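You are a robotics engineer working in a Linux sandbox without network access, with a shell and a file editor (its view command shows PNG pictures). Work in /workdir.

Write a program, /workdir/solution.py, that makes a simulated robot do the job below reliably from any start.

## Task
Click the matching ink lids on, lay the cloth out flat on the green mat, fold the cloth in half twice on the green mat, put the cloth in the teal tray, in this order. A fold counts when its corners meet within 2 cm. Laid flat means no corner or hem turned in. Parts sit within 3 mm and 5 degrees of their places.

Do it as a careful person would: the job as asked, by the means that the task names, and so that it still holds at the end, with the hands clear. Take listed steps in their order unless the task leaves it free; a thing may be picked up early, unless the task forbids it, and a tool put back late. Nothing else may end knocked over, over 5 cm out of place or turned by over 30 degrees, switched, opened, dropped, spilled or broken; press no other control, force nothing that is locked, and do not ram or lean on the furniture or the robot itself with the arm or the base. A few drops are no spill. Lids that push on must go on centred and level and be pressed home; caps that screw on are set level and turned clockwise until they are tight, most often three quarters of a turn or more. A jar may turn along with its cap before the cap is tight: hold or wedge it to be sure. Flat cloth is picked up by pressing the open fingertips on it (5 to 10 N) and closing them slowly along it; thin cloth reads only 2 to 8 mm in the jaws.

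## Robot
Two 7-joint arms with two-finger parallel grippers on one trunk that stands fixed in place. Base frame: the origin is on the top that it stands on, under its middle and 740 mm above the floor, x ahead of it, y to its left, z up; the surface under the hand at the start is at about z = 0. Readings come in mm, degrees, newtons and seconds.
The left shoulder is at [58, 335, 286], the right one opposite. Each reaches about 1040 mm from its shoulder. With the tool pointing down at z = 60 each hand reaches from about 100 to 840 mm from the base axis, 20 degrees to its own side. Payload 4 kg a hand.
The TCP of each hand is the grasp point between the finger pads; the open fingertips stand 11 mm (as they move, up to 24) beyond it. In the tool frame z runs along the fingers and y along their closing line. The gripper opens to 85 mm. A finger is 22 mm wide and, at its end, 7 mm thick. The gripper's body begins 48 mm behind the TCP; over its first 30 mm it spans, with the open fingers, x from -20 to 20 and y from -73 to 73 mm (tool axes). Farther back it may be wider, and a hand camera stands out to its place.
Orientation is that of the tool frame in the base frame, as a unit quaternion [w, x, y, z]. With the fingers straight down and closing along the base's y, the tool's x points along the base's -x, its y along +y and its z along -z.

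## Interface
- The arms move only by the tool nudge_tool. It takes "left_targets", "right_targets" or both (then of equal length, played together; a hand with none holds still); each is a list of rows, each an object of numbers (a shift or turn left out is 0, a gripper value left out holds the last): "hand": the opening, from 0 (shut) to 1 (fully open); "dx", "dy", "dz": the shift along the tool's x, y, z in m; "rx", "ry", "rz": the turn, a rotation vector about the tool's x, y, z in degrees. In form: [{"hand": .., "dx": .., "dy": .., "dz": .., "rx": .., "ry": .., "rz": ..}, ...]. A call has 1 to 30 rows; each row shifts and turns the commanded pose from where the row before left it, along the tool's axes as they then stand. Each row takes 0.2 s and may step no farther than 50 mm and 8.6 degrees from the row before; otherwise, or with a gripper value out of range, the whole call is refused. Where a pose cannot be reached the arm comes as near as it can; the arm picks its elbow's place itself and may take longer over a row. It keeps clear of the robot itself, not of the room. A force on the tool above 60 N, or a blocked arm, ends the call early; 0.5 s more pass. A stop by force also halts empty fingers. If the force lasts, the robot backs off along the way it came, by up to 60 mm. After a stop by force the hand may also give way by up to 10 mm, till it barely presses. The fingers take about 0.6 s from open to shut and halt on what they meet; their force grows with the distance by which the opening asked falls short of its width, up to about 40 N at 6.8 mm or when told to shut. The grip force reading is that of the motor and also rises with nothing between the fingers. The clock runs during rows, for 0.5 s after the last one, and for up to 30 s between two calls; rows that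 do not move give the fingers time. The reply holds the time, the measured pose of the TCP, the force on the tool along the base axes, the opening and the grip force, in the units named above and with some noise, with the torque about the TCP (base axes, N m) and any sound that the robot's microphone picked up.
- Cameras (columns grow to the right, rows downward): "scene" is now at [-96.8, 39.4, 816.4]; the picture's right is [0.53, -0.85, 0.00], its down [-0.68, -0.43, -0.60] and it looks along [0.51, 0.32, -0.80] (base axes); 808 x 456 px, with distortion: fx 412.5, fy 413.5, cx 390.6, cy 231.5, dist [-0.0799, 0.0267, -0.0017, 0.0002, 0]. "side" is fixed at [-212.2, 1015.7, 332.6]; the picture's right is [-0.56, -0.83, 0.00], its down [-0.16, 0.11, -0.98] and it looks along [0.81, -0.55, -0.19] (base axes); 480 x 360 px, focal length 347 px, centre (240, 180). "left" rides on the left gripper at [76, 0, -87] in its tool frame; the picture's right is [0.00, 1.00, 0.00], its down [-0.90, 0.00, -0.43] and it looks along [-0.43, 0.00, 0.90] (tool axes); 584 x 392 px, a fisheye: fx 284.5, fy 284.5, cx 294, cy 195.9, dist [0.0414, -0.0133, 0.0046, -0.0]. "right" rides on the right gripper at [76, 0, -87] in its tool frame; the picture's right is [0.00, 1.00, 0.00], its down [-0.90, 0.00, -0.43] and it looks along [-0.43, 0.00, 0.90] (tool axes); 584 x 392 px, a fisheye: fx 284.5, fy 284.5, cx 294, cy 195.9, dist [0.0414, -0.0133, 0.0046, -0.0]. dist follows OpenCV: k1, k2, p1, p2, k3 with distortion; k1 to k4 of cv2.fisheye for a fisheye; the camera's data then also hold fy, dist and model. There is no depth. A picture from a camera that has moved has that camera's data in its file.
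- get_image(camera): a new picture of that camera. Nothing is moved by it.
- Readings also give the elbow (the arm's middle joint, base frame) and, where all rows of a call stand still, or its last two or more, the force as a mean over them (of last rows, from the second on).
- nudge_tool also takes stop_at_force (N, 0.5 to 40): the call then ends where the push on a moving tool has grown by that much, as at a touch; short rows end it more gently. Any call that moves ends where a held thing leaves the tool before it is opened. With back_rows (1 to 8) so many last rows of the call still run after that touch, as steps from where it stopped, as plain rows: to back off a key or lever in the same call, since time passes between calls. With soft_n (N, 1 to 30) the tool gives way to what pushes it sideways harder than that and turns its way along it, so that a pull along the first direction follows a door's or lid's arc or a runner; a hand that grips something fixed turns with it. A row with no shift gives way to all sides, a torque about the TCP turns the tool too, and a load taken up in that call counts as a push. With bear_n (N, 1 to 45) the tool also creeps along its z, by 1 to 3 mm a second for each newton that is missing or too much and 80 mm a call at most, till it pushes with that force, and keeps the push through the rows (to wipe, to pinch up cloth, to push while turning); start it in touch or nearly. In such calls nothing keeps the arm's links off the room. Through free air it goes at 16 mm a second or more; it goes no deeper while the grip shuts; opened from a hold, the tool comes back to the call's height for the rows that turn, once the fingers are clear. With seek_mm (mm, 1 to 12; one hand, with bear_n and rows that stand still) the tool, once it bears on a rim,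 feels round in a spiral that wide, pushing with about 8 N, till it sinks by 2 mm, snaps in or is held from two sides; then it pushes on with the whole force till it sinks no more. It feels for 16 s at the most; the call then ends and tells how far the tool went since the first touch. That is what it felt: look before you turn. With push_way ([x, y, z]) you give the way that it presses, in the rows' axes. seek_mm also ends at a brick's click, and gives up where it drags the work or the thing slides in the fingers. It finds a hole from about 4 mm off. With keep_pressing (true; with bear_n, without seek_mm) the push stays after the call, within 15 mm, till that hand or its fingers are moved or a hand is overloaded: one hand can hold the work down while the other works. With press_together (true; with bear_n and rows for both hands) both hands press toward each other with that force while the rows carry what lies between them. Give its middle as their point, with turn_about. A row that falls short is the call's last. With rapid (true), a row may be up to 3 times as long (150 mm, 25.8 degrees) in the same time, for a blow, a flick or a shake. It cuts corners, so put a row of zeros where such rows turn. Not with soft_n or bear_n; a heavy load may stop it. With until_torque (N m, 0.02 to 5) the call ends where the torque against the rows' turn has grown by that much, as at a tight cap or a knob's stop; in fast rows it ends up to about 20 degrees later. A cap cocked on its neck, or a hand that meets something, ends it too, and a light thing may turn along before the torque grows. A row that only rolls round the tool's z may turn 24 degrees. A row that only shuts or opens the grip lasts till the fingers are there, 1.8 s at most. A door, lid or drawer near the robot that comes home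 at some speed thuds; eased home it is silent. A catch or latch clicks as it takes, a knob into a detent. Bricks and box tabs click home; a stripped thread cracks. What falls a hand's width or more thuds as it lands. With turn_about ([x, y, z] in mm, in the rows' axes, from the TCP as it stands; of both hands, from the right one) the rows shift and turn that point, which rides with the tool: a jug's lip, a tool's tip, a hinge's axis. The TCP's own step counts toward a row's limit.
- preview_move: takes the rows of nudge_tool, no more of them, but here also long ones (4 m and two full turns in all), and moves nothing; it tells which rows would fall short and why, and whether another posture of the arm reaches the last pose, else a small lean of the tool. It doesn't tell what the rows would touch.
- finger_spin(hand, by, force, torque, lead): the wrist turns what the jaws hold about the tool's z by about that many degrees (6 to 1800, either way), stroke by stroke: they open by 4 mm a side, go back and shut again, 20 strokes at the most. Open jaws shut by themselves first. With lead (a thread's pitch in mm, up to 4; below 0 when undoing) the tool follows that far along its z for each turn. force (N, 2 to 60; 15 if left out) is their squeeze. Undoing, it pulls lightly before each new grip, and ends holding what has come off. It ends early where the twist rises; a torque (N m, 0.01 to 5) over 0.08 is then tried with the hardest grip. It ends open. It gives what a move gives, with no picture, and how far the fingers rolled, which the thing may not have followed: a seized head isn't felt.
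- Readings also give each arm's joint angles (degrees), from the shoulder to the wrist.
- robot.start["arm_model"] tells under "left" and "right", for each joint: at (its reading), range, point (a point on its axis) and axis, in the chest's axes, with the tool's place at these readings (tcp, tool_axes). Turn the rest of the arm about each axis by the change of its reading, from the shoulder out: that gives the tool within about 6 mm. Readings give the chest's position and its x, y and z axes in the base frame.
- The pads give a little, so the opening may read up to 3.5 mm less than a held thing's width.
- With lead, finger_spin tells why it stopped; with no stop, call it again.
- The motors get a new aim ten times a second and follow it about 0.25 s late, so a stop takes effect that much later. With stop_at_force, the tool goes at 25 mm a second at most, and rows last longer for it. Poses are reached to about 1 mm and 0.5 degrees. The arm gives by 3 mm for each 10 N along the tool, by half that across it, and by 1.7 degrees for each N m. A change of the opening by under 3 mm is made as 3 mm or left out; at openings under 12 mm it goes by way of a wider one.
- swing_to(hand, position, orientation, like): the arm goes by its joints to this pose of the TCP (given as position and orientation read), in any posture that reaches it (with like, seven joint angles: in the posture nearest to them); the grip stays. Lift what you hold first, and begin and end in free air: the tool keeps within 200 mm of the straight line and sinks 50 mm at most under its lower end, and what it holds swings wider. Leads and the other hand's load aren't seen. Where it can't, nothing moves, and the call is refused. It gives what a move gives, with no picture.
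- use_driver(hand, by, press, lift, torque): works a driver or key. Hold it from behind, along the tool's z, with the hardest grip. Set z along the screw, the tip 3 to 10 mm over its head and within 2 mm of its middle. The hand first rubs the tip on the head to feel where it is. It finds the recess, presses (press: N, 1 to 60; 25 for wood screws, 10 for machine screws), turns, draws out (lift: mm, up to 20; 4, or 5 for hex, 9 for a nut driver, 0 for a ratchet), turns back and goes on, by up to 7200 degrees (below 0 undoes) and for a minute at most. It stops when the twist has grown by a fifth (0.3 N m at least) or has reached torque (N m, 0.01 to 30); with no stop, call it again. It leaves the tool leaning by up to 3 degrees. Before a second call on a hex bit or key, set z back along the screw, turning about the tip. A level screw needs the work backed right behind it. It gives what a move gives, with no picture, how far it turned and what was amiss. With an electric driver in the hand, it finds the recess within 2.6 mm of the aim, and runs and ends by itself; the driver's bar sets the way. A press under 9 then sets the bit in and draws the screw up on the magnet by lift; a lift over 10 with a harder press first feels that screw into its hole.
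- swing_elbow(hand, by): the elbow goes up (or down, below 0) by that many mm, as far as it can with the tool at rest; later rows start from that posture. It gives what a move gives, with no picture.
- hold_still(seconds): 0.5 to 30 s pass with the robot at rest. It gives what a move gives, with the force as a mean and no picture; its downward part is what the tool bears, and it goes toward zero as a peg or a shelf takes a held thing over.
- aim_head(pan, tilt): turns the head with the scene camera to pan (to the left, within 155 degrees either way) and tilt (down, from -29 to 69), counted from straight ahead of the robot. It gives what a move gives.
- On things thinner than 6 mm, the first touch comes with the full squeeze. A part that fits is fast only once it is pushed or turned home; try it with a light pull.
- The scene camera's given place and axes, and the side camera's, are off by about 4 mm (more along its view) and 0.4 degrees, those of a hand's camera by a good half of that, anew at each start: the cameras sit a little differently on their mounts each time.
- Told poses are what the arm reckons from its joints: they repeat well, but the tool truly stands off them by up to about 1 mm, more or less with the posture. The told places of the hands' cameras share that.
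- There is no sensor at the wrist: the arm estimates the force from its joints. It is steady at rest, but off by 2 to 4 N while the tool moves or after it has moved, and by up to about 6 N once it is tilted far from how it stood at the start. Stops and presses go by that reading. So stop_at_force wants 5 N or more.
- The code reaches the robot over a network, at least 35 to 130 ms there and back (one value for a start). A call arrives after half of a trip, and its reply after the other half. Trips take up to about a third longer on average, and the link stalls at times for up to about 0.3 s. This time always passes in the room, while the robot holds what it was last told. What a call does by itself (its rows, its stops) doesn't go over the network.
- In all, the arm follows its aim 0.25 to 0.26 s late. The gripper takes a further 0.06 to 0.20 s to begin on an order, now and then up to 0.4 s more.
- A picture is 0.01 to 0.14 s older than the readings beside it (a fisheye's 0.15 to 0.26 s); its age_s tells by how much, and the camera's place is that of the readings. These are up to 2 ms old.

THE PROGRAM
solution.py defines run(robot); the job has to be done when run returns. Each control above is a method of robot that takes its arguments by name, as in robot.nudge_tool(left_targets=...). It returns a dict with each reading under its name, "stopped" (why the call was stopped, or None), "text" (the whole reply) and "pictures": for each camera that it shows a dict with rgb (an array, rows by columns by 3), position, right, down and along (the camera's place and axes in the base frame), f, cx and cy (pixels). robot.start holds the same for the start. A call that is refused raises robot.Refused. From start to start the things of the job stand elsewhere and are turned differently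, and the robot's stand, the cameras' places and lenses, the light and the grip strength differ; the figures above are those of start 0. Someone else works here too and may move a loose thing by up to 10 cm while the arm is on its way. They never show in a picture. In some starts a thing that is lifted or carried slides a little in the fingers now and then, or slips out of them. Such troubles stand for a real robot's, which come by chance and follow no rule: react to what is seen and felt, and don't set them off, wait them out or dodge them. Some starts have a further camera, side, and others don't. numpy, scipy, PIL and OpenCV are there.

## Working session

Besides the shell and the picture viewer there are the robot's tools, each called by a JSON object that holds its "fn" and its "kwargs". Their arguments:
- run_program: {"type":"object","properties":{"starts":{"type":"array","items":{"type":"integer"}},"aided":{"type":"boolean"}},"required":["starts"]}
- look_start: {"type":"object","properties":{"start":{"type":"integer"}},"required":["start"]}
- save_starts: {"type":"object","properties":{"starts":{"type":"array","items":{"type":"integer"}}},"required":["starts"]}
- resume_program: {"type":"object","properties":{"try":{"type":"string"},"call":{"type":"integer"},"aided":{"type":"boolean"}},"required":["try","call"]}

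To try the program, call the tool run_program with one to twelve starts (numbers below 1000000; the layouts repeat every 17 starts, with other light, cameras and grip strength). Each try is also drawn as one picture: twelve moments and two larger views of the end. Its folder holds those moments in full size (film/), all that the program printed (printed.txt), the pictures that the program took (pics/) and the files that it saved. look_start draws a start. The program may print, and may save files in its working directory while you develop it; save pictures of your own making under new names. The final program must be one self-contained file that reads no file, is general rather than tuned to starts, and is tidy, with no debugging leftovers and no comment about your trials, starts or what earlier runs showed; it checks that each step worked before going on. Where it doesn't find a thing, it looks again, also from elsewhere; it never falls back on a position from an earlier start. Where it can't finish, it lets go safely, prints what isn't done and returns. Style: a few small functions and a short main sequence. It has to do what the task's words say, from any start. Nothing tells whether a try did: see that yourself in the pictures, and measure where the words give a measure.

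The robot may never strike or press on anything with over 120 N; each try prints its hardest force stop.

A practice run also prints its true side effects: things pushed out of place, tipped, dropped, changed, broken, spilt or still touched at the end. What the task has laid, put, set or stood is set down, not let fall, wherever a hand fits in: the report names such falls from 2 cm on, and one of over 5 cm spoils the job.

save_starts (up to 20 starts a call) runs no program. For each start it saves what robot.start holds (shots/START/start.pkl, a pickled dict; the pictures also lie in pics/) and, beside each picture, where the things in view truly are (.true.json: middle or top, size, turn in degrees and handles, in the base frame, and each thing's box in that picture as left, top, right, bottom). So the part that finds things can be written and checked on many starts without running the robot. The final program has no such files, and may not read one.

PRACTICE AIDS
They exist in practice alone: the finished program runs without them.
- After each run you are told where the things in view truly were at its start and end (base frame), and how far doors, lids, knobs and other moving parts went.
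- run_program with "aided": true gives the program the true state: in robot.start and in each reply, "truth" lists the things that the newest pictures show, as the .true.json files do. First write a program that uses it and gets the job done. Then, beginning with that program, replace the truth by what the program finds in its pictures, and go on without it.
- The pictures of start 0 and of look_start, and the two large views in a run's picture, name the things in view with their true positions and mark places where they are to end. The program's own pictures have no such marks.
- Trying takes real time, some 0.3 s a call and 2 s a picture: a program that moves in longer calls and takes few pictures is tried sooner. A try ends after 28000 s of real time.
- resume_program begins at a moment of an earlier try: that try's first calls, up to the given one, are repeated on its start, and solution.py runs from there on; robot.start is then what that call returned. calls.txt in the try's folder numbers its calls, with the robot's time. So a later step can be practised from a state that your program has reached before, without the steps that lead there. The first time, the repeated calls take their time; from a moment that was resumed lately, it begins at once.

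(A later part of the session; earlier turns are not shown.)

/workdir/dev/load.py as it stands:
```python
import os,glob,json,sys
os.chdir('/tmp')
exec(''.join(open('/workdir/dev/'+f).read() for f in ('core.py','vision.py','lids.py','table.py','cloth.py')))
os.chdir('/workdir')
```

```bash
cd /workdir; bash dev/s.sh 130 2>&1 | cut -c1-900; for s in 57 58 59 64 65 66 67 68; do echo == $s; grep -n -i "force" runs/130_start$s/log.txt | grep -i stop | cut -c1-420 | grep -v "grown" | head -8; done
```

```text
== runs/130_start57

  LIDS(87) P[-1,0] g3.2/4.8 ![85] P[0,1] g3.6/7.2 s s s s s 
  FLAT(297) g4.4/2.3 V3/4/0 STRIP(330 [4, 5]) jut-305.2@180.2 r6.7158384 g2.9 STRIP(352 [3, 8]) jut21.9@90.6 r5.2400703 g2.3 PACKET(382 13) bey[2.2, 0.0] [25.100000381469727, 29.399999618530273] V4/6/0 g3.2 TRAY(414 16) DONE(420)
== runs/130_start58

  LIDS(82) P[-1,0] g7.6/6.4 ![78] P[-1,0] g11.6/7.6 P[0,1] g10.4/3.2 s s s s 
  FLAT(312) g2.8/3.2 V8/5/0 STRIP(347 [5, 6]) jut-313.5@180.0 r6.9248457 g2.8 STRIP(369 [4, 10]) jut23.0@90.0 r4.9679 g2.4 PACKET(398 11) bey[5.0, 0.0] [19.399999618530273, 56.599998474121094] V14/12/0 g4.4 ![210] TRAY(421 10) ![225] g4.4 ![227] TRAY(443 9) g4.4 ![244] TRAY(465 9) g6.0 TRAY(496 13) DONE(500)
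== runs/130_start59
T:a lid slipped from the fingers 
  LIDS(99) P[-1,0] g7.5/2.0 ![94] P[0,1] g7.5/4.0 P[-1,0] g3.2 rope267 g3.6 TR rope332 g4.8/2.9 hem238 P[-1,0] g7.2/2.3 P[0,-1] g7.2/9.6 s s 
  FLAT(439) g3.6/2.9 V24/13/0 BAD STRIP(474 [7, 12]) REJECTED(474) g4.0 TR rope375 g5.2/2.9 hem234 P[-1,0] g6.4/2.3 P[0,-1] g4.0/4.4 s s s s s b P[0,1] g4.8/2.3 s s s s b s P[0,1] g4.0/2.9 s s s s b s g0.0 rope314 g1.2 TR rope382 g4.4/2.9 hem207 P[-1,0] g6.4/3.6 FAILED time cap
== runs/130_start63

  LIDS(83) P[0,-1] g6.4/4.8 P[0,1] g4.0/6.0 s 
  FLAT(229) g3.6/3.2 V20/11/0 BAD STRIP(265 [6, 5]) REJECTED(265) g3.6 TR rope366 g3.6/2.8 hem240 P[-1,0] g7.2/3.6 P[0,1] g3.2/6.8 s s s s b s P[0,1] g6.4/2.0 s s s s b b b 
  FLAT(637) g3.6/2.8 V37/30/0 BAD STRIP(674 [14, 9]) REJECTED(674) g3.2 TR rope330 g2.4/5.2 hem234 P[-1,0] g5.2/4.4 P[0,-1] g8.0/4.8 s s 
  FLAT(896) g3.6/3.6 V28/18/0 BAD STRIP(933 [5, 8]) REJECTED(933) g4.0 TR rope362 g2.4/3.6 hem238 P[-1,0] g5.6/2.0 P[0,-1] g3.2/2.8 s FAILED time cap
== runs/130_start64

  LIDS(82) P[-1,0] g8.3/7.5 P[0,-1] g5.7/3.9 P[-1,0] g4.7 TR rope365 g3.9/2.1 hem234 P[-1,0] g7.5/5.7 P[0,1] g4.7/4.4 s s s s 
  FLAT(414) g2.9/3.1 V16/12/0 BAD STRIP(448 [3, 2]) REJECTED(448) g4.4 TR rope355 g4.4/5.2 hem247 P[-1,0] g8.1/4.7 ![271] P[0,-1] g6.8/3.6 s s s s s 
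  FLAT(693) g3.6/3.1 V8/6/0 STRIP(729 [21, 3]) jut-317.5@180.4 r6.2179923 g0.8 STRIP(745 [21, 4]) jut-322.0@181.4 r7.7559333 g1.3 STRIP(762 [22, 4]) jut-321.3@181.4 r8.200059 g2.3 STRIP(783 [22, 4]) jut26.7@92.8 r9.1724 g2.3 PACKET(814 21) bey[14.8, 0.4] [22.100000381469727, 31.0] V6/5/0 REJECTED(814) g3.6 rope185 g4.4 TR rope376 g2.3/6.0 hem272 P[-1,0] g8.3/5.2 P[0,1] g2.3/2.3 s s s s s 
  FLAT(1068) g1.6/3.1 FAILED time cap
== runs/130_start65

  LIDS(82) P[-1,0] g3.6/12.4 P[0,1] g2.9/7.2 ![102] s 
  FLAT(224) g3.2/3.2 V4/4/0 STRIP(254 [2, 3]) jut-313.0@181.0 r5.192838 g0.0 STRIP(270 [2, 1]) jut-314.7@181.4 r6.0794544 g2.9 STRIP(292 [3, 14]) jut20.0@90.7 r3.7808468 g2.3 PACKET(330 14) bey[1.0, 3.3] [21.0, 21.0] V5/5/0 g4.0 TRAY(360 6) DONE(365)
== runs/130_start66

  LIDS(88) P[-1,0] g8.2/2.6 P[0,-1] g8.2/2.3 s s s s s b b Q P[0,1] g2.0/2.6 s 
  FLAT(366) g2.6/2.6 V12/7/0 STRIP(400 [7, 7]) jut-308.8@180.2 r6.8467054 g0.0 STRIP(418 [7, 6]) jut-310.2@180.6 r6.943244 g1.7 STRIP(436 [7, 6]) jut-311.8@181.1 r7.150188 g0.0 STRIP(456 [7, 6]) jut-311.8@181.1 r7.448278 g7.6 STRIP(473 [15, 8]) jut-311.0@180.8 r14.952451 RUB STRIP(484 [9, 9]) jut-316.7@182.0 r5.5043573 g5.9 STRIP(503 [20, 11]) jut-317.3@182.1 r19.087406 RUB STRIP(516 [14, 11]) jut-318.0@182.2 r7.77857 g0.0 REJECTED(533) g1.7 TR rope382 g5.0/4.0 hem225 P[-1,0] g6.9/3.6 ![321] P[0,-1] g4.0/6.9 P[0,1] g3.3 TR rope238 g3.3 TR rope301 g3.6 TR rope300 g2.3 TR rope307 g5.0/12.5 hem202 g9.9 TR rope388 g4.3/2.3 hem208 P[-1,0] g6.3/4.0 P[0,1] g7.9/5.0 s s s s b FAILED time cap
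== runs/130_start67

  LIDS(78) P[-1,0] g8.7/11.3 P[0,1] g6.9/5.3 s s s ![133] s 
  FLAT(276) g4.4/3.2 V10/4/0 STRIP(310 [5, 14]) jut-311.2@179.7 r26.407728 RUB STRIP(320 [3, 5]) jut-313.1@180.0 r10.107904 g2.8 STRIP(343 [3, 18]) jut28.3@90.8 r13.226724 RUB STRIP(351 [2, 16]) jut30.9@92.5 r5.9495163 g2.8 PACKET(390 12) bey[0.4, 3.1] [19.299999237060547, 23.0] V7/6/0 g4.4 ![222] TRAY(417 13) g2.3 TRAY(448 12) g1.6 TRAY(472 13) g0.0 TRAY(494 9) FAILED the cloth is not in the tray 494.8
== runs/130_start68

  LIDS(81) P[-1,0] g2.8/1.6 P[0,1] g3.2/6.0 ![96] s 
  FLAT(212) g3.2/2.8 V9/8/0 STRIP(246 [6, 7]) jut-305.7@179.9 r5.1797643 g2.8 STRIP(268 [5, 10]) jut28.8@89.9 r3.892927 g2.4 PACKET(298 11) bey[7.8, 2.4] [14.899999618530273, 24.100000381469727] V5/4/0 g4.0 TRAY(328 11) DONE(332)
== runs/130_start69

  LIDS(84) P[-1,0] g6.4/6.1 P[1,0] g6.1/2.0 P[0,1] g4.9/2.3 s 
  FLAT(293) g3.2/4.1 V12/7/0 STRIP(326 [3, 8]) jut-306.9@179.7 r6.2398915 g2.9 STRIP(349 [5, 14]) jut23.7@89.4 r3.9999015 g2.3 PACKET(378 8) bey[1.6, 3.2] [6.400000095367432, 18.299999237060547] V5/5/0 g3.2 TRAY(409 8) DONE(415)
== runs/130_start70

  LIDS(81) P[-1,0] g8.0/5.2 P[0,1] g10.4/3.6 s 
  FLAT(229) g3.6/3.6 V6/8/0 STRIP(264 [6, 7]) jut-308.3@179.7 r5.121569 g2.8 STRIP(287 [5, 20]) jut25.3@89.1 r4.0636497 g2.8 PACKET(316 6) bey[0.9, 1.1] [14.100000381469727, 17.5] V5/5/0 g3.2 TRAY(346 7) DONE(366)
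== runs/130_start72

  LIDS(86) P[-1,0] g2.8/0.8 P[-1,0] g3.9/3.6 P[0,-1] g0.0/0.0 P[1,0] g3.6/0.0 g2.8 TR rope348 g2.8/2.0 hem207 P[-1,0] g7.6/2.0 P[0,1] g2.5/6.4 s s s s 
  FLAT(447) g3.9/3.1 V10/6/0 STRIP(486 [7, 10]) jut-318.1@180.4 r6.726993 g2.8 STRIP(507 [5, 13]) jut18.7@91.3 r5.613957 g2.5 PACKET(538 18) bey[13.7, 0.0] [16.299999237060547, 21.200000762939453] V9/4/0 g3.9 TRAY(570 24) DONE(574)
== 57
26:[19] t=26.6 l n=8 p=[465.2, 356.4, 43.3, 47.7, -3.0, -0.0] F=[1.2, -1.3, 0.2] w=38.7 gf=21.6 ["stopped in row 8 (left hand): the force on the tool changed by as much as was asked; the commanded pose now lies on the row's line, as far along as the tool got"]
52:[38] t=50.4 l n=8 p=[423.1, 309.6, 42.7, 48.5, -0.1, 0.0] F=[-0.2, -1.2, 0.7] w=38.7 gf=21.9 ["stopped in row 8 (left hand): the force on the tool changed by as much as was asked; the commanded pose now lies on the row's line, as far along as the tool got"]
79:[57] t=76.6 l n=8 p=[380.1, 261.3, 42.4, 48.2, 0.2, 0.2] F=[0.5, -0.4, 0.7] w=38.7 gf=21.7 ["stopped in row 8 (left hand): the force on the tool changed by as much as was asked; the commanded pose now lies on the row's line, as far along as the tool got"]
95:[68] t=98.0 l n=19 p=[500.3, 666.3, 9.3, 60.3, 1.5, -84.6] F=[0.4, -0.8, 1.1] w=38.4 gf=0.0 ["stopped in row 14 (left hand): the force on the tool changed by as much as was asked; the commanded pose now lies on the row's line, as far along as the tool got"]
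97:NOTE touch 216.5 [0.4, -0.8, 1.1] stopped in row 14 (left hand): the force on the tool changed by as much as was asked; the commanded pose now lies on the row's line, as far along as the tool got
99:[70] t=101.3 l n=25 p=[500.1, 666.1, 7.1, 60.3, 1.2, -85.0] F=[-0.7, -0.5, 0.1] w=38.4 gf=0.4 ["stopped in row 9 (left hand): the force on the tool changed by as much as was asked; the commanded pose now lies on the row's line, as far along as the tool got"]
101:NOTE touch 216.5 [-0.7, -0.5, 0.1] stopped in row 9 (left hand): the force on the tool changed by as much as was asked; the commanded pose now lies on the row's line, as far along as the tool got
127:[85] t=140.7 r n=1 p=[521.3, -73.3, 27.0, 44.1, 0.6, -0.1] F=[-2.1, 0.5, 2.4] w=18.5 gf=0.2 l n=1 p=[337.7, 107.8, 26.4, 90.6, -0.9, -0.9] F=[-0.7, -0.1, 1.9] w=18.5 gf=0.3 ['stops so far: 1, the hardest at 60 N', 'stopped in row 1 (right hand): the force on the tool passed its limit at 60 N (the readings are from after the stop); the commanded pose is now the measured one']
== 58
27:[19] t=25.5 l n=9 p=[377.5, 266.0, 44.9, 54.8, -12.1, -0.1] F=[-0.9, 1.3, 0.9] w=39.2 gf=28.0 ["stopped in row 9 (left hand): the force on the tool changed by as much as was asked; the commanded pose now lies on the row's line, as far along as the tool got"]
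53:[38] t=51.2 l n=8 p=[412.7, 314.8, 43.1, 54.8, -0.1, 0.1] F=[-2.5, 1.6, 2.7] w=39.2 gf=27.2 ["stopped in row 8 (left hand): the force on the tool changed by as much as was asked; the commanded pose now lies on the row's line, as far along as the tool got"]
76:[55] t=72.8 l n=8 p=[450.0, 367.4, 42.6, 54.1, -0.1, 0.1] F=[0.3, 0.3, 0.6] w=38.8 gf=28.0 ["stopped in row 8 (left hand): the force on the tool changed by as much as was asked; the commanded pose now lies on the row's line, as far along as the tool got"]
92:[66] t=93.7 l n=19 p=[501.0, 667.2, 7.4, 59.9, 1.3, -85.1] F=[-5.3, 3.6, 4.0] w=38.0 gf=0.0 ["stopped in row 12 (left hand): the force on the tool changed by as much as was asked; the commanded pose now lies on the row's line, as far along as the tool got"]
94:NOTE touch 220.3 [-5.3, 3.6, 4.0] stopped in row 12 (left hand): the force on the tool changed by as much as was asked; the commanded pose now lies on the row's line, as far along as the tool got
96:[68] t=96.7 l n=27 p=[500.9, 666.8, 8.1, 59.9, 1.2, -84.9] F=[-3.1, 3.3, 1.7] w=38.0 gf=0.0 ["stopped in row 8 (left hand): the force on the tool changed by as much as was asked; the commanded pose now lies on the row's line, as far along as the tool got"]
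98:NOTE touch 220.1 [-3.1, 3.3, 1.7] stopped in row 8 (left hand): the force on the tool changed by as much as was asked; the commanded pose now lies on the row's line, as far along as the tool got
112:[78] t=121.0 r n=11 p=[643.9, 119.5, 350.3, 45.1, 21.7, 0.1] F=[-0.9, -1.6, -2.8] w=4.0 gf=28.0 l n=11 p=[529.3, 244.9, 350.1, 89.7, 0.1, 0.7] F=[-1.3, 0.9, 0.1] w=5.6 gf=21.2 ['stops so far: 1, the hardest at 60 N', 'stopped in row 10 (left hand): the force on the tool passed its limit at 60 N (the readings are from after the stop); the commanded pose is now the measured one']
== 59
45:[32] t=41.1 l n=8 p=[460.7, 349.8, 50.0, 46.7, -0.1, 0.0] F=[-1.6, 2.0, -1.3] w=39.3 gf=35.2 ["stopped in row 5 (left hand): the force on the tool changed by as much as was asked; the commanded pose now lies on the row's line, as far along as the tool got"]
71:[51] t=65.3 l n=9 p=[415.0, 305.1, 42.8, 46.2, 0.1, -0.0] F=[-0.4, 0.3, -0.8] w=38.7 gf=35.6 ["stopped in row 9 (left hand): the force on the tool changed by as much as was asked; the commanded pose now lies on the row's line, as far along as the tool got"]
97:[70] t=89.3 l n=8 p=[370.1, 257.9, 42.6, 47.3, 0.1, 0.3] F=[-0.6, 1.9, -0.5] w=38.7 gf=36.1 ["stopped in row 8 (left hand): the force on the tool changed by as much as was asked; the commanded pose now lies on the row's line, as far along as the tool got"]
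113:[81] t=109.9 l n=19 p=[504.2, 670.0, 8.0, 59.8, 1.5, -85.0] F=[0.6, -0.4, -1.6] w=38.0 gf=0.1 ["stopped in row 13 (left hand): the force on the tool changed by as much as was asked; the commanded pose now lies on the row's line, as far along as the tool got"]
115:NOTE touch 218.6 [0.6, -0.4, -1.6] stopped in row 13 (left hand): the force on the tool changed by as much as was asked; the commanded pose now lies on the row's line, as far along as the tool got
117:[83] t=112.8 l n=25 p=[503.6, 669.3, 8.7, 59.8, 1.5, -85.0] F=[-1.3, -0.8, 0.3] w=38.0 gf=0.3 ["stopped in row 8 (left hand): the force on the tool changed by as much as was asked; the commanded pose now lies on the row's line, as far along as the tool got"]
119:NOTE touch 218.5 [-1.3, -0.8, 0.3] stopped in row 8 (left hand): the force on the tool changed by as much as was asked; the commanded pose now lies on the row's line, as far along as the tool got
140:[94] t=137.4 r n=14 p=[693.4, 186.1, 346.6, 46.3, 35.4, -0.1] F=[0.7, -1.6, -0.6] w=2.9 gf=36.2 l n=14 p=[586.5, 309.8, 350.6, 89.3, -1.9, -1.7] F=[-2.3, 0.3, -3.2] w=0.0 gf=29.0 ['stops so far: 1, the hardest at 60 N', 'stopped in row 5 (left hand): the force on the tool passed its limit at 60 N (the readings are from after the stop); the commanded pose is now the measured one']
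== 64
26:[19] t=23.3 l n=8 p=[437.0, 345.7, 51.1, 39.4, -5.1, 0.3] F=[-0.1, 0.1, -1.0] w=39.3 gf=36.7 ["stopped in row 5 (left hand): the force on the tool changed by as much as was asked; the commanded pose now lies on the row's line, as far along as the tool got"]
51:[38] t=46.7 l n=8 p=[387.3, 306.1, 49.9, 39.3, -0.1, 0.1] F=[-3.2, -1.1, 0.7] w=39.3 gf=36.0 ["stopped in row 5 (left hand): the force on the tool changed by as much as was asked; the commanded pose now lies on the row's line, as far along as the tool got"]
76:[57] t=70.5 l n=8 p=[336.5, 266.5, 49.4, 38.6, 0.1, 0.1] F=[-0.2, 0.1, -0.2] w=38.7 gf=36.0 ["stopped in row 6 (left hand): the force on the tool changed by as much as was asked; the commanded pose now lies on the row's line, as far along as the tool got"]
91:[68] t=92.5 l n=19 p=[502.9, 669.2, 8.5, 59.8, 1.6, -85.1] F=[-1.7, 0.5, -0.7] w=38.5 gf=0.4 ["stopped in row 13 (left hand): the force on the tool changed by as much as was asked; the commanded pose now lies on the row's line, as far along as the tool got"]
93:NOTE touch 222.0 [-1.7, 0.5, -0.7] stopped in row 13 (left hand): the force on the tool changed by as much as was asked; the commanded pose now lies on the row's line, as far along as the tool got
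95:[70] t=95.7 l n=27 p=[502.2, 668.2, 8.9, 60.0, 1.7, -84.9] F=[-1.8, -1.0, -2.1] w=38.5 gf=0.0 ["stopped in row 8 (left hand): the force on the tool changed by as much as was asked; the commanded pose now lies on the row's line, as far along as the tool got"]
97:NOTE touch 221.9 [-1.8, -1.0, -2.1] stopped in row 8 (left hand): the force on the tool changed by as much as was asked; the commanded pose now lies on the row's line, as far along as the tool got
475:[271] t=545.7 r n=1 p=[491.3, -50.0, 26.1, 46.3, -0.2, 1.7] F=[-0.6, 1.2, 2.8] w=17.7 gf=0.0 l n=1 p=[330.8, 116.7, 26.0, 90.2, -0.8, -0.8] F=[-0.3, -0.4, 0.1] w=9.6 gf=0.1 ['stops so far: 1, the hardest at 60 N', 'stopped in row 1 (left hand): the force on the tool passed its limit at 60 N (the readings are from after the stop); the commanded pose is now the measured one']
== 65
26:[19] t=23.6 l n=8 p=[272.8, 229.4, 55.9, 50.0, -17.9, 0.1] F=[-0.4, 1.1, 0.9] w=38.9 gf=24.8 ["stopped in row 3 (left hand): the force on the tool changed by as much as was asked; the commanded pose now lies on the row's line, as far along as the tool got"]
52:[38] t=50.4 l n=8 p=[308.0, 273.4, 44.2, 49.7, 0.0, 0.1] F=[-0.1, -0.4, 0.8] w=38.9 gf=24.4 ["stopped in row 8 (left hand): the force on the tool changed by as much as was asked; the commanded pose now lies on the row's line, as far along as the tool got"]
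78:[57] t=72.7 l n=8 p=[348.8, 324.9, 44.2, 49.6, -5.2, -0.0] F=[-0.4, -1.1, 1.4] w=38.9 gf=24.3 ["stopped in row 8 (left hand): the force on the tool changed by as much as was asked; the commanded pose now lies on the row's line, as far along as the tool got"]
94:[68] t=93.1 l n=19 p=[431.1, 666.9, 8.5, 60.1, 1.4, -85.1] F=[-2.4, -0.2, -4.4] w=37.6 gf=0.0 ["stopped in row 13 (left hand): the force on the tool changed by as much as was asked; the commanded pose now lies on the row's line, as far along as the tool got"]
96:NOTE touch 217.2 [-2.4, -0.2, -4.4] stopped in row 13 (left hand): the force on the tool changed by as much as was asked; the commanded pose now lies on the row's line, as far along as the tool got
98:[70] t=96.1 l n=24 p=[430.2, 666.1, 7.9, 60.2, 1.4, -84.8] F=[-2.4, 0.0, -4.7] w=37.6 gf=0.0 ["stopped in row 8 (left hand): the force on the tool changed by as much as was asked; the commanded pose now lies on the row's line, as far along as the tool got"]
100:NOTE touch 217.3 [-2.4, 0.0, -4.7] stopped in row 8 (left hand): the force on the tool changed by as much as was asked; the commanded pose now lies on the row's line, as far along as the tool got
117:[81] t=130.5 r n=11 p=[644.7, 164.5, 350.7, 45.9, 27.0, 0.6] F=[-1.5, 2.4, -2.0] w=2.9 gf=7.3 l n=11 p=[490.8, 331.5, 351.6, 90.0, -4.4, -0.3] F=[2.9, -3.0, -1.5] w=11.5 gf=20.4 ["stopped in row 11 (left hand): the force on the tool changed by as much as was asked; the commanded pose now lies on the row's line, as far along as the tool got"]
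== 66
26:[19] t=27.1 l n=9 p=[424.7, 345.5, 45.7, 48.3, -15.9, -0.1] F=[0.5, 2.1, 1.8] w=39.3 gf=38.2 ["stopped in row 9 (left hand): the force on the tool changed by as much as was asked; the commanded pose now lies on the row's line, as far along as the tool got"]
52:[38] t=51.7 l n=8 p=[380.4, 294.7, 42.4, 48.4, 0.2, 0.2] F=[1.1, 3.2, 2.4] w=38.9 gf=39.0 ["stopped in row 8 (left hand): the force on the tool changed by as much as was asked; the commanded pose now lies on the row's line, as far along as the tool got"]
78:[57] t=77.9 l n=9 p=[339.6, 249.0, 43.8, 48.6, -6.8, -0.1] F=[-0.4, 2.8, 1.5] w=38.9 gf=38.7 ["stopped in row 9 (left hand): the force on the tool changed by as much as was asked; the commanded pose now lies on the row's line, as far along as the tool got"]
94:[68] t=99.1 l n=19 p=[468.4, 633.8, 7.8, 59.7, 1.2, -85.0] F=[-0.3, 2.3, 1.7] w=38.3 gf=0.1 ["stopped in row 13 (left hand): the force on the tool changed by as much as was asked; the commanded pose now lies on the row's line, as far along as the tool got"]
96:NOTE touch 216.2 [-0.3, 2.3, 1.7] stopped in row 13 (left hand): the force on the tool changed by as much as was asked; the commanded pose now lies on the row's line, as far along as the tool got
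98:[70] t=102.4 l n=24 p=[467.8, 633.3, 8.2, 59.7, 1.2, -85.0] F=[0.1, 0.4, 1.6] w=38.3 gf=0.2 ["stopped in row 9 (left hand): the force on the tool changed by as much as was asked; the commanded pose now lies on the row's line, as far along as the tool got"]
100:NOTE touch 216.2 [0.1, 0.4, 1.6] stopped in row 9 (left hand): the force on the tool changed by as much as was asked; the commanded pose now lies on the row's line, as far along as the tool got
115:[81] t=131.6 r n=11 p=[658.1, 155.2, 348.9, 46.0, 27.3, 0.3] F=[-3.3, 5.9, 0.5] w=2.6 gf=38.5 l n=11 p=[528.7, 298.0, 351.7, 89.4, -4.5, -1.0] F=[3.5, -2.1, 1.3] w=2.6 gf=38.9 ["stopped in row 9 (left hand): the force on the tool changed by as much as was asked; the commanded pose now lies on the row's line, as far along as the tool got"]
== 67
26:[19] t=24.5 l n=8 p=[451.0, 428.9, 48.1, 47.8, -19.0, 0.1] F=[-0.1, 0.3, 1.8] w=38.9 gf=24.5 ["stopped in row 8 (left hand): the force on the tool changed by as much as was asked; the commanded pose now lies on the row's line, as far along as the tool got"]
52:[38] t=46.6 l n=8 p=[405.6, 377.4, 44.1, 48.2, -0.0, 0.0] F=[-1.3, -0.3, 2.1] w=38.9 gf=24.8 ["stopped in row 8 (left hand): the force on the tool changed by as much as was asked; the commanded pose now lies on the row's line, as far along as the tool got"]
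78:[57] t=69.1 l n=8 p=[363.1, 329.4, 43.1, 48.5, -1.7, 0.0] F=[-0.7, -0.6, 1.2] w=38.9 gf=25.0 ['heard: snap', "stopped in row 8 (left hand): the force on the tool changed by as much as was asked; the commanded pose now lies on the row's line, as far along as the tool got"]
95:[68] t=88.4 l n=19 p=[464.8, 701.8, 8.2, 60.1, 1.5, -84.9] F=[-4.8, 4.9, 0.8] w=38.4 gf=0.1 ["stopped in row 13 (left hand): the force on the tool changed by as much as was asked; the commanded pose now lies on the row's line, as far along as the tool got"]
97:NOTE touch 219.5 [-4.8, 4.9, 0.8] stopped in row 13 (left hand): the force on the tool changed by as much as was asked; the commanded pose now lies on the row's line, as far along as the tool got
99:[70] t=91.3 l n=26 p=[465.4, 702.8, 7.7, 60.2, 1.5, -85.0] F=[-3.8, 5.4, 1.4] w=38.4 gf=0.2 ["stopped in row 8 (left hand): the force on the tool changed by as much as was asked; the commanded pose now lies on the row's line, as far along as the tool got"]
101:NOTE touch 219.8 [-3.8, 5.4, 1.4] stopped in row 8 (left hand): the force on the tool changed by as much as was asked; the commanded pose now lies on the row's line, as far along as the tool got
129:[92] t=135.5 r n=11 p=[664.2, 211.9, 350.0, 45.9, 33.8, 0.3] F=[-3.1, 5.6, -4.2] w=5.3 gf=15.6 l n=11 p=[516.4, 376.4, 350.6, 89.7, -0.1, -0.6] F=[4.0, -2.8, 0.5] w=11.3 gf=22.8 ["stopped in row 11 (left hand): the force on the tool changed by as much as was asked; the commanded pose now lies on the row's line, as far along as the tool got"]
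== 68
52:[38] t=48.4 l n=8 p=[408.2, 328.7, 42.8, 37.1, 0.1, -0.0] F=[-0.4, -1.8, 2.7] w=39.2 gf=42.1 ["stopped in row 8 (left hand): the force on the tool changed by as much as was asked; the commanded pose now lies on the row's line, as far along as the tool got"]
77:[55] t=70.8 l n=8 p=[357.5, 292.6, 54.2, 37.0, -3.0, 0.1] F=[0.6, -1.2, 2.2] w=38.8 gf=41.6 ["stopped in row 3 (left hand): the force on the tool changed by as much as was asked; the commanded pose now lies on the row's line, as far along as the tool got"]
92:[66] t=91.8 l n=19 p=[505.1, 670.7, 8.6, 59.3, 1.3, -84.9] F=[-2.0, 0.8, 3.2] w=38.0 gf=0.0 ["stopped in row 13 (left hand): the force on the tool changed by as much as was asked; the commanded pose now lies on the row's line, as far along as the tool got"]
94:NOTE touch 215.8 [-2.0, 0.8, 3.2] stopped in row 13 (left hand): the force on the tool changed by as much as was asked; the commanded pose now lies on the row's line, as far along as the tool got
96:[68] t=94.9 l n=24 p=[504.7, 670.5, 8.5, 59.3, 1.3, -84.9] F=[-1.6, -0.3, 2.9] w=38.0 gf=0.1 ["stopped in row 9 (left hand): the force on the tool changed by as much as was asked; the commanded pose now lies on the row's line, as far along as the tool got"]
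98:NOTE touch 215.9 [-1.6, -0.3, 2.9] stopped in row 9 (left hand): the force on the tool changed by as much as was asked; the commanded pose now lies on the row's line, as far along as the tool got
153:[98] ELBOW left [-33.0, -46.2, 69.9] [-29.7, 5.1, 76.9] [-33.9, -32.4, 76.7] [16.0, 56.9, 29.9, 29.6, 13.5, 62.9, -53.6] .08, 0.1] right_grip_width: 2.8 right_finger_force: 8.8 right_joint angles: [27.5, 57.1, -14.6, 26.6, -13.4, 55.1, 35.1] right_elbow: [375.0, -172.1, 515.0] chest position: [-0.1, 0.1, 285.9] chest axes: [[1.0, 0.0, 0.0], [0.0, 1.0, 0.0], [0.0, 0.0, 1.0]] head pan, tilt: [24.7, 48.9] stops so f
227:[143] ELBOW left [-22.1, 13.5, 45.8] [-8.6, -6.3, 52.5] [-16.8, 4.3, 51.8] [-38.3, 71.5, -11.3, 17.2, 9.9, 102.3, 84.4] 0.04, 0.13] right_grip_width: 85.2 right_finger_force: 0.0 right_joint angles: [55.2, 3.1, 31.7, 116.2, -1.9, 61.4, -2.5] right_elbow: [79.8, -312.0, 706.0] chest position: [-0.1, 0.1, 285.9] chest axes: [[1.0, 0.0, 0.0], [0.0, 1.0, 0.0], [0.0, 0.0, 1.0]] head pan, tilt: [24.7, 48.9] stops so fa
```

```bash
cd /workdir; for s in 59 63 64; do echo == $s; grep -n -B4 "BAD STRIP" runs/130_start$s/log.txt | cut -c1-330; done; cat dev/vision.py dev/table.py; cat dev/seq.py
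```

```text
== 59
402-   resync left [-1.5, -0.8, 0.6, -0.1, 0.2, 0.1]
403-[245] picture left [[651.0, 290.0, 4.0], [647.0, 296.0, 3.0], [890.0, 494.0, 5.0], [882.0, 494.0, 14.0]] 0.5 34.0
404-   cloth [-5.0, -82.4] 48 True [[-165.0, -130.2], [141.5, -154.5], [142.6, -22.0], [-149.1, -12.4]]
405-VERDICT [316.0, 138.5] [118.8, 307.5, 132.6, 291.8] [-19.7, -8.5, -5.9, -24.2] 13.2 2.5 48.0 rumpled 0
406:STAGE BAD STRIP [[-167, -130, 4], [-165, -123, 3], [146, -155, 5], [141, -149, 14]] pairs [7.0, 12.0] all 314 open 0.5
== 63
235-   resync left [-1.7, -0.1, -0.6, 0.2, -0.1, 0.0]
236-[142] picture left [[671.0, 272.0, 8.0], [668.0, 272.0, 3.0], [891.0, 495.0, 3.0], [893.0, 499.0, 4.0]] 0.5 27.0
237-   cloth [-7.6, -90.5] 49 True [[-158.1, -157.7], [147.3, -153.5], [139.9, -16.7], [-156.0, -26.2]]
238-VERDICT [316.0, 138.5] [131.5, 305.5, 137.0, 296.1] [-7.0, -10.5, -1.5, -19.9] 10.9 0.8 49.3 rumpled 0
239:STAGE BAD STRIP [[-165, -157, 8], [-168, -155, 3], [148, -155, 3], [152, -153, 4]] pairs [6.0, 5.0] all 320 open 0.5
--
625-[316] t=674.4 l n=5 p=[673.9, 370.6, 398.8, 44.6, 12.1, 0.1] F=[-0.4, 0.2, -1.4] w=84.8 gf=0.0 r n=5 p=[330.1, -199.9, 244.4, 19.7, -0.2, -0.7] F=[-0.7, 0.6, 0.6] w=85.2 gf=0.1 
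626-[317] picture left [[672.0, 275.0, 3.0], [675.0, 281.0, 15.0], [890.0, 506.0, 17.0], [884.0, 505.0, 11.0]] 0.5 18.0
627-   cloth [-5.8, -88.7] 50 True [[-156.4, -156.1], [153.3, -149.7], [119.4, -18.2], [-159.6, -19.2]]
628-VERDICT [316.0, 138.5] [136.9, 309.8, 135.8, 279.0] [-1.6, -6.2, -2.7, -37.0] 29.9 -30.7 49.8 rumpled 0
629:STAGE BAD STRIP [[-163, -156, 3], [-156, -153, 15], [155, -146, 17], [150, -143, 11]] pairs [14.0, 9.0] all 318 open 0.5
--
820-[421] t=933.7 l n=5 p=[672.5, 372.8, 398.6, 44.8, 12.0, 0.3] F=[-0.2, 0.5, -0.1] w=85.2 gf=0.0 r n=5 p=[330.7, -200.0, 243.1, 19.8, -0.1, -0.3] F=[-0.9, -0.5, -0.1] w=85.2 gf=0.1 
821-[422] picture left [[672.0, 276.0, 3.0], [674.0, 280.0, 5.0], [891.0, 508.0, 19.0], [887.0, 504.0, 13.0]] 0.5 28.0
822-   cloth [-3.6, -86.3] 50 True [[-160.1, -151.9], [154.9, -148.7], [130.5, -14.0], [-156.9, -17.2]]
823-VERDICT [316.0, 138.5] [134.7, 315.0, 136.9, 287.5] [-3.8, -1.0, -1.6, -28.5] 18.4 -16.8 50.1 rumpled 0
824:STAGE BAD STRIP [[-162, -155, 3], [-158, -153, 5], [157, -146, 19], [151, -146, 13]] pairs [5.0, 8.0] all 319 open 0.5
== 64
387-[223] t=448.0 l n=5 p=[680.2, 370.6, 398.8, 45.0, 11.8, -0.0] F=[-0.3, 0.9, -0.3] w=85.3 gf=0.0 r n=5 p=[330.4, -200.0, 244.0, 20.1, -0.4, -0.4] F=[0.1, -0.3, 1.5] w=84.8 gf=0.1 
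388-[224] picture left [[676.0, 277.0, 5.0], [673.0, 277.0, 6.0], [896.0, 499.0, 8.0], [895.0, 499.0, 6.0]] 0.5 18.0
389-   cloth [-4.2, -90.8] 51 True [[-148.4, -159.6], [151.8, -156.4], [149.7, -22.8], [-160.0, -20.6]]
390-VERDICT [316.0, 138.5] [139.4, 300.2, 133.7, 309.7] [0.9, -15.8, -4.8, -6.3] 11.8 -12.2 50.7 rumpled 0
391:STAGE BAD STRIP [[-158, -157, 5], [-161, -155, 6], [154, -156, 8], [153, -155, 6]] pairs [3.0, 2.0] all 315 open 0.5


# ---------------------------------------------------------------- seeing

HUES = {'red': (-28, 28, 0.28), 'green': (-143, -100, 0.12), 'blue': (115, 185, 0.12),
        'mat': (-178, -143, 0.2), 'wood': (-100, -32, 0.17)}   # from, to, least saturation


def project(picture, points):
    """The pixels at which a picture shows these points; NaN for those behind the camera."""
    rays = np.asarray(points, float) - picture['position']
    x, y, z = (rays @ np.asarray(picture[axis]) for axis in ('right', 'down', 'along'))
    k = list(picture.get('dist', [0] * 5))
    z = np.where(z > 1, z, np.nan)
    if picture.get('model') == 'fisheye':
        r = np.hypot(x, y) + 1e-9
        t = np.arctan2(r, z)
        scale = t * np.polyval([*k[3::-1], 1], t * t) / r
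        u, v = x * scale, y * scale
    else:
        x, y = x / z, y / z
        r2 = np.where(x * x + y * y < 3, x * x + y * y, np.nan)
        scale = np.polyval([k[4], k[1], k[0], 1], r2)
        u = x * scale + 2 * k[2] * x * y + k[3] * (r2 + 2 * x * x)
        v = y * scale + 2 * k[3] * x * y + k[2] * (r2 + 2 * y * y)
    return picture['cx'] + picture['f'] * u, picture['cy'] + picture.get('fy', picture['f']) * v


class View:
    """A picture redrawn as a map of the level plane at height z, round a centre."""

    def __init__(self, picture, centre, half, z, grain=1.0):
        self.eye, self.z, self.grain = np.asarray(picture['position'], float), z, grain
        self.origin = np.asarray(centre[:2], float) - half
        ticks = np.arange(0, 2 * half, grain)
        self.xy = self.origin + np.dstack(np.meshgrid(ticks, ticks))
        u, v = project(picture, np.dstack([self.xy, np.full(self.xy.shape[:2], z)]))
        u, v = (np.nan_to_num(c, nan=-9).astype(np.float32) for c in (u, v))
        rgb = cv2.GaussianBlur(picture['rgb'].astype(np.float32), (0, 0), 0.6)
        self.rgb = cv2.remap(rgb, u, v, cv2.INTER_LINEAR)
        self.seen = (u > 1) & (v > 1) & (u < rgb.shape[1] - 2) & (v < rgb.shape[0] - 2)
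        if picture.get('model') == 'fisheye':
            du, dv = (u - picture['cx']) / picture['f'], (v - picture['cy']) / picture['f']
            self.seen &= (np.hypot(du, dv) < 1.03) & ((dv < 0.11) | ((abs(du) < 0.28) & (dv < 0.5)))
        r, self.light, b = np.moveaxis(np.log(self.rgb + 4), 2, 0)
        self.redness, self.blueness = r - self.light, b - self.light
        self.chroma = np.dstack([self.redness, self.blueness])

    def coloured(self, name):
        low, high, least = HUES[name]
        hue = np.degrees(np.arctan2(self.blueness, self.redness))
        return (self.seen & ((hue - low) % 360 < high - low) & (self.rgb.max(2) > 25)
                & (np.hypot(self.redness, self.blueness) > least))

    def disc(self, diameter):
        return cv2.getStructuringElement(cv2.MORPH_ELLIPSE, (int(diameter / self.grain) | 1,) * 2)

    def tidied(self, mask, bridge, least):
        """The mask without gaps under bridge mm and without parts thinner than least mm."""
        mask = cv2.morphologyEx(mask.astype(np.uint8), cv2.MORPH_CLOSE, self.disc(bridge))
        return cv2.morphologyEx(mask, cv2.MORPH_OPEN, self.disc(least)) > 0

    def blobs(self, mask, smallest, largest):
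        """The connected parts of a mask whose area in square mm is in the range, large ones first."""
        labels, count = ndimage.label(mask)
        areas = np.bincount(labels.ravel(), minlength=count + 1) * self.grain ** 2
        return [labels == i for i in np.argsort(-areas) if i and smallest <= areas[i] <= largest]

    def at(self, mask, xy):
        """The values of a map at these places."""
        col, line = np.moveaxis((np.asarray(xy) - self.origin) / self.grain, -1, 0)
        return ndimage.map_coordinates(mask.astype(np.float32), [np.atleast_1d(line), np.atleast_1d(col)], order=1)

    def drawn(self, xy, z):
        """Where the map shows a point that is at height z."""
        return self.eye[:2] + (xy - self.eye[:2]) * (self.eye[2] - self.z) / (self.eye[2] - z)

    def inside(self, points):
        """How far each place of the map lies within the hull of the points, in mm."""
        hull = cv2.convexHull(np.float32(points))[:, 0]
        sides = np.roll(hull, -1, 0) - hull
        inward = sides[:, ::-1] * [-1, 1] / (np.linalg.norm(sides, axis=1, keepdims=True) + 1e-9)
        return (self.xy @ inward.T - (hull * inward).sum(1)).min(2)


def rectangle(centre, yaw, length, width):
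    return np.array([centre + a * length / 2 * way(yaw) + b * width / 2 * way(yaw + 90)
                     for a, b in ((1, 1), (-1, 1), (-1, -1), (1, -1))])


# ---------------------------------------------------------------- mat, tray and cloth in pictures

class Frame:
    """A level rectangle. Its own axes: a along yaw, b to the left of that."""

    def __init__(self, middle, yaw, size):
        self.middle, self.yaw, self.size = np.asarray(middle, float), yaw, np.asarray(size, float)
        self.axes = np.array([way(yaw), way(yaw + 90)])

    @classmethod
    def round(cls, points, yaw):
        """The smallest rectangle round the points, its first axis within 45 degrees of yaw."""
        yaw += wrap(cv2.minAreaRect(np.float32(points))[2] - yaw, 90)
        own = points @ np.array([way(yaw), way(yaw + 90)]).T
        low, high = own.min(0), own.max(0)
        return cls((low + high) / 2 @ np.array([way(yaw), way(yaw + 90)]), yaw, high - low)

    def at(self, a, b):
        return self.middle + np.array([a, b]) @ self.axes

    def own(self, xy):
        return (xy - self.middle) @ self.axes.T

    def outside(self, xy):
        """How far points lie outside the rectangle; below 0 within it."""
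        return (np.abs(self.own(xy)) - self.size / 2).max(-1)


def green_thing(picture, near, z, sides):
    """The green or teal rectangle with sides in that range whose top is at height z, or None."""
    view = View(picture, near, 450, z, 2.0)
    green = view.seen & (view.redness < -0.1) & (view.blueness > 1.3 * view.redness)
    for least in (21, 3):
        for part in view.blobs(view.tidied(green, 5, least), 3e3, 2e5):
            frame = Frame.round(view.xy[part], heading(view.xy[part].mean(0)))
            if sides[0] < frame.size.min() and frame.size.max() < sides[1]:
                log('   green', frame.middle, frame.yaw, frame.size)  #DBG
                return frame


def cloth_mask(view, mat):
    """The largest pale patch on the table that has not the colour of the wood, the mat or the tray."""
    a, b = np.moveaxis(mat.own(view.xy), 2, 0)
    table = view.seen & (b < mat.size[1] / 2 + 20) & (b > -400) & (a < 440)
    chroma = view.chroma
    wood = np.median(chroma[table & view.coloured('wood')], 0)
    green = table & (view.redness < -0.15)
    green = np.median(chroma[green], 0) if green.sum() > 500 else wood - (0.6, -0.2)
    pale = table & (view.blueness > 0.6 * wood[1]) & (view.redness > 0.4 * green[0]) & (view.redness < wood[0] + 0.1)
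    core = view.blobs(view.tidied(pale & (view.blueness < 0.15), 1, 25), 3000, 2e5)
    if not core:
        return None
    own, beyond = np.median(chroma[core[0]], 0), mat.outside(view.xy)
    off, teal = gap(chroma, own), np.where(beyond > 10, gap(chroma, own + (-0.22, 0.12)), 1)
    mask = table & (off < np.min([0.6 * gap(chroma, wood), gap(chroma, green), teal], 0)) & (off < 0.3)
    labels, _ = ndimage.label(ndimage.binary_fill_holes(view.tidied(view.tidied(mask, 1, 5), 5, 9)))
    mask = labels == np.bincount(labels[core[0] & (labels > 0)], minlength=2).argmax()
    return mask & (beyond < -4) if (mask & (beyond > 0)).sum() * view.grain ** 2 < 600 else mask


class Cloth:
    """The outline of the cloth as seen from above."""

    def __init__(self, view, mask):
        self.view, self.mask = view, mask
        line = max(cv2.findContours(mask.astype(np.uint8), cv2.RETR_EXTERNAL, cv2.CHAIN_APPROX_NONE)[0], key=len)[:, 0]
        self.outline = view.xy[line[:, 1], line[:, 0]]
        self.middle, self.area = view.xy[mask].mean(0), mask.sum() * view.grain ** 2
        self.whole = not (ndimage.binary_dilation(mask, iterations=3) & ~ndimage.binary_erosion(view.seen)).any()

    def within(self, tip, depth):
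        """The place on the cloth so far in from a tip of its outline."""
        near = self.view.xy[self.mask & (gap(self.view.xy, tip) < 45)]
        return tip + depth * unit(near.mean(0) - tip)

    def squareness(self, tip):
        """How well the outline at a tip matches a square corner, from 0 to 1."""
        inward = heading(self.within(tip, 1) - tip)
        rays = self.view.xy - (tip - 3 * way(inward))
        near = np.linalg.norm(rays, axis=2) < 70
        wedge = (rays @ way(inward - 45) > 0) & (rays @ way(inward + 45) > 0)
        return (near & wedge & self.mask).sum() / (near & (wedge | self.mask)).sum()

    def shading(self):
        """How much darker than its surroundings each place within the outline is, as at rucks and hems; NaN elsewhere."""
        view = self.view
        inner = cv2.erode(self.mask.astype(np.uint8), view.disc(10)).astype(np.float32)
        blur = lambda values, mm: cv2.GaussianBlur(values * inner, (0, 0), mm / view.grain) + 1e-6
        mean = lambda mm: blur(view.light, mm) / blur(1, mm)
        return np.where(inner > 0, mean(8) - mean(2), np.nan)

    def corners(self):
        """The four points of the outline that span most, counterclockwise."""
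        hull = cv2.approxPolyDP(cv2.convexHull(np.float32(self.outline)), 2, True)[:, 0]
        return np.array(max(combinations(hull, 4), key=lambda four: cv2.contourArea(np.array(four))), float)

    def horns(self):
        """The two tips on either side of the deepest bay of the outline."""
        ends = np.sort(cv2.convexHull(np.float32(self.outline), returnPoints=False)[:, 0])
        stretches = [self.outline.take(range(i, j + 1), 0, mode='wrap') for i, j in zip(ends, [*ends[1:], ends[0] + len(self.outline)])]
        depth = lambda s: np.abs((s - s[0]) @ way(heading(s[-1] - s[0]) + 90)).max()
        bay = max(stretches, key=lambda s: depth(s) + min(gap(s[0], s[-1]) - 130, 0))
        return bay[[0, -1]]
# python3 dev/seq.py RUN_N lo hi [size] : the looks at the cloth, drawn in the mat's axes (a up, b left)
import sys,glob,re,pickle
exec(open('/workdir/dev/load.py').read())
tiles=[]; S=int(sys.argv[4]) if len(sys.argv)>4 else 300
d='runs/%s_start%s'%tuple(sys.argv[1].split('_')); last=None; mat=None; note=''
for l in open(d+'/log.txt'):
    m=re.match(r'\[(\d+)\] picture left',l)
    if m: last=int(m.group(1))
    if l.startswith('   green'):
        g=re.findall(r'\[.*?\]',l); sz=eval(g[1])
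        if max(sz)>300: mat=Frame(eval(g[0]),float(l.split(']')[1].split()[0]),sz)
    if l.startswith(('PASS','GRIP','SLIDE','BRUSH','PEEK shaken','RUB')): note+=re.sub(r'np.float64\(.*?\)|\.0|[ ,()]','',l.strip())[:16].replace('GRIP','g').replace('PEEKshaken','T').replace('PASS','P')+' '
    if l.startswith('   cloth') and ' True ' in l:
        if int(sys.argv[2])<=last<=int(sys.argv[3]):
            mid=eval(re.findall(r'\[.*?\]',l)[0])
            pic,truth,rd=pickle.load(open(f'{d}/look{last:03d}_left.pkl','rb'))
            gr=460/S; v=View(pic,mat.at(*mid),330,4,gr); n=v.rgb.shape[0]
            im=np.clip(v.rgb,0,255).astype(np.uint8)
            if 'cloth' in truth:
                for i,p in enumerate(np.array(truth['cloth']['own_corners'],float)):
                    q=((v.drawn(p[:2],p[2])-v.origin)/gr).astype(int); cv2.circle(im,tuple(map(int,q)),3,[(255,0,0),(0,0,255),(255,0,255),(255,160,0)][i],-1)
            im=np.ascontiguousarray(im[::-1]); o=(n-S)//2
            im=cv2.warpAffine(im,cv2.getRotationMatrix2D((n/2,n/2),45,1),(n,n))[o:o+S,o:o+S].copy()
            cv2.putText(im,f'{last} {round(mid[0])},{round(mid[1])}',(3,14),0,0.45,(255,0,0),1); cv2.putText(im,note[-40:],(3,S-6),0,0.4,(255,0,0),1)
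            tiles.append(im)
        note=''
n=1800//S
while len(tiles)%n: tiles.append(tiles[0]*0)
cv2.imwrite('/tmp/a.png',np.vstack([np.hstack(tiles[i:i+n]) for i in range(0,len(tiles),n)])[...,::-1])
```

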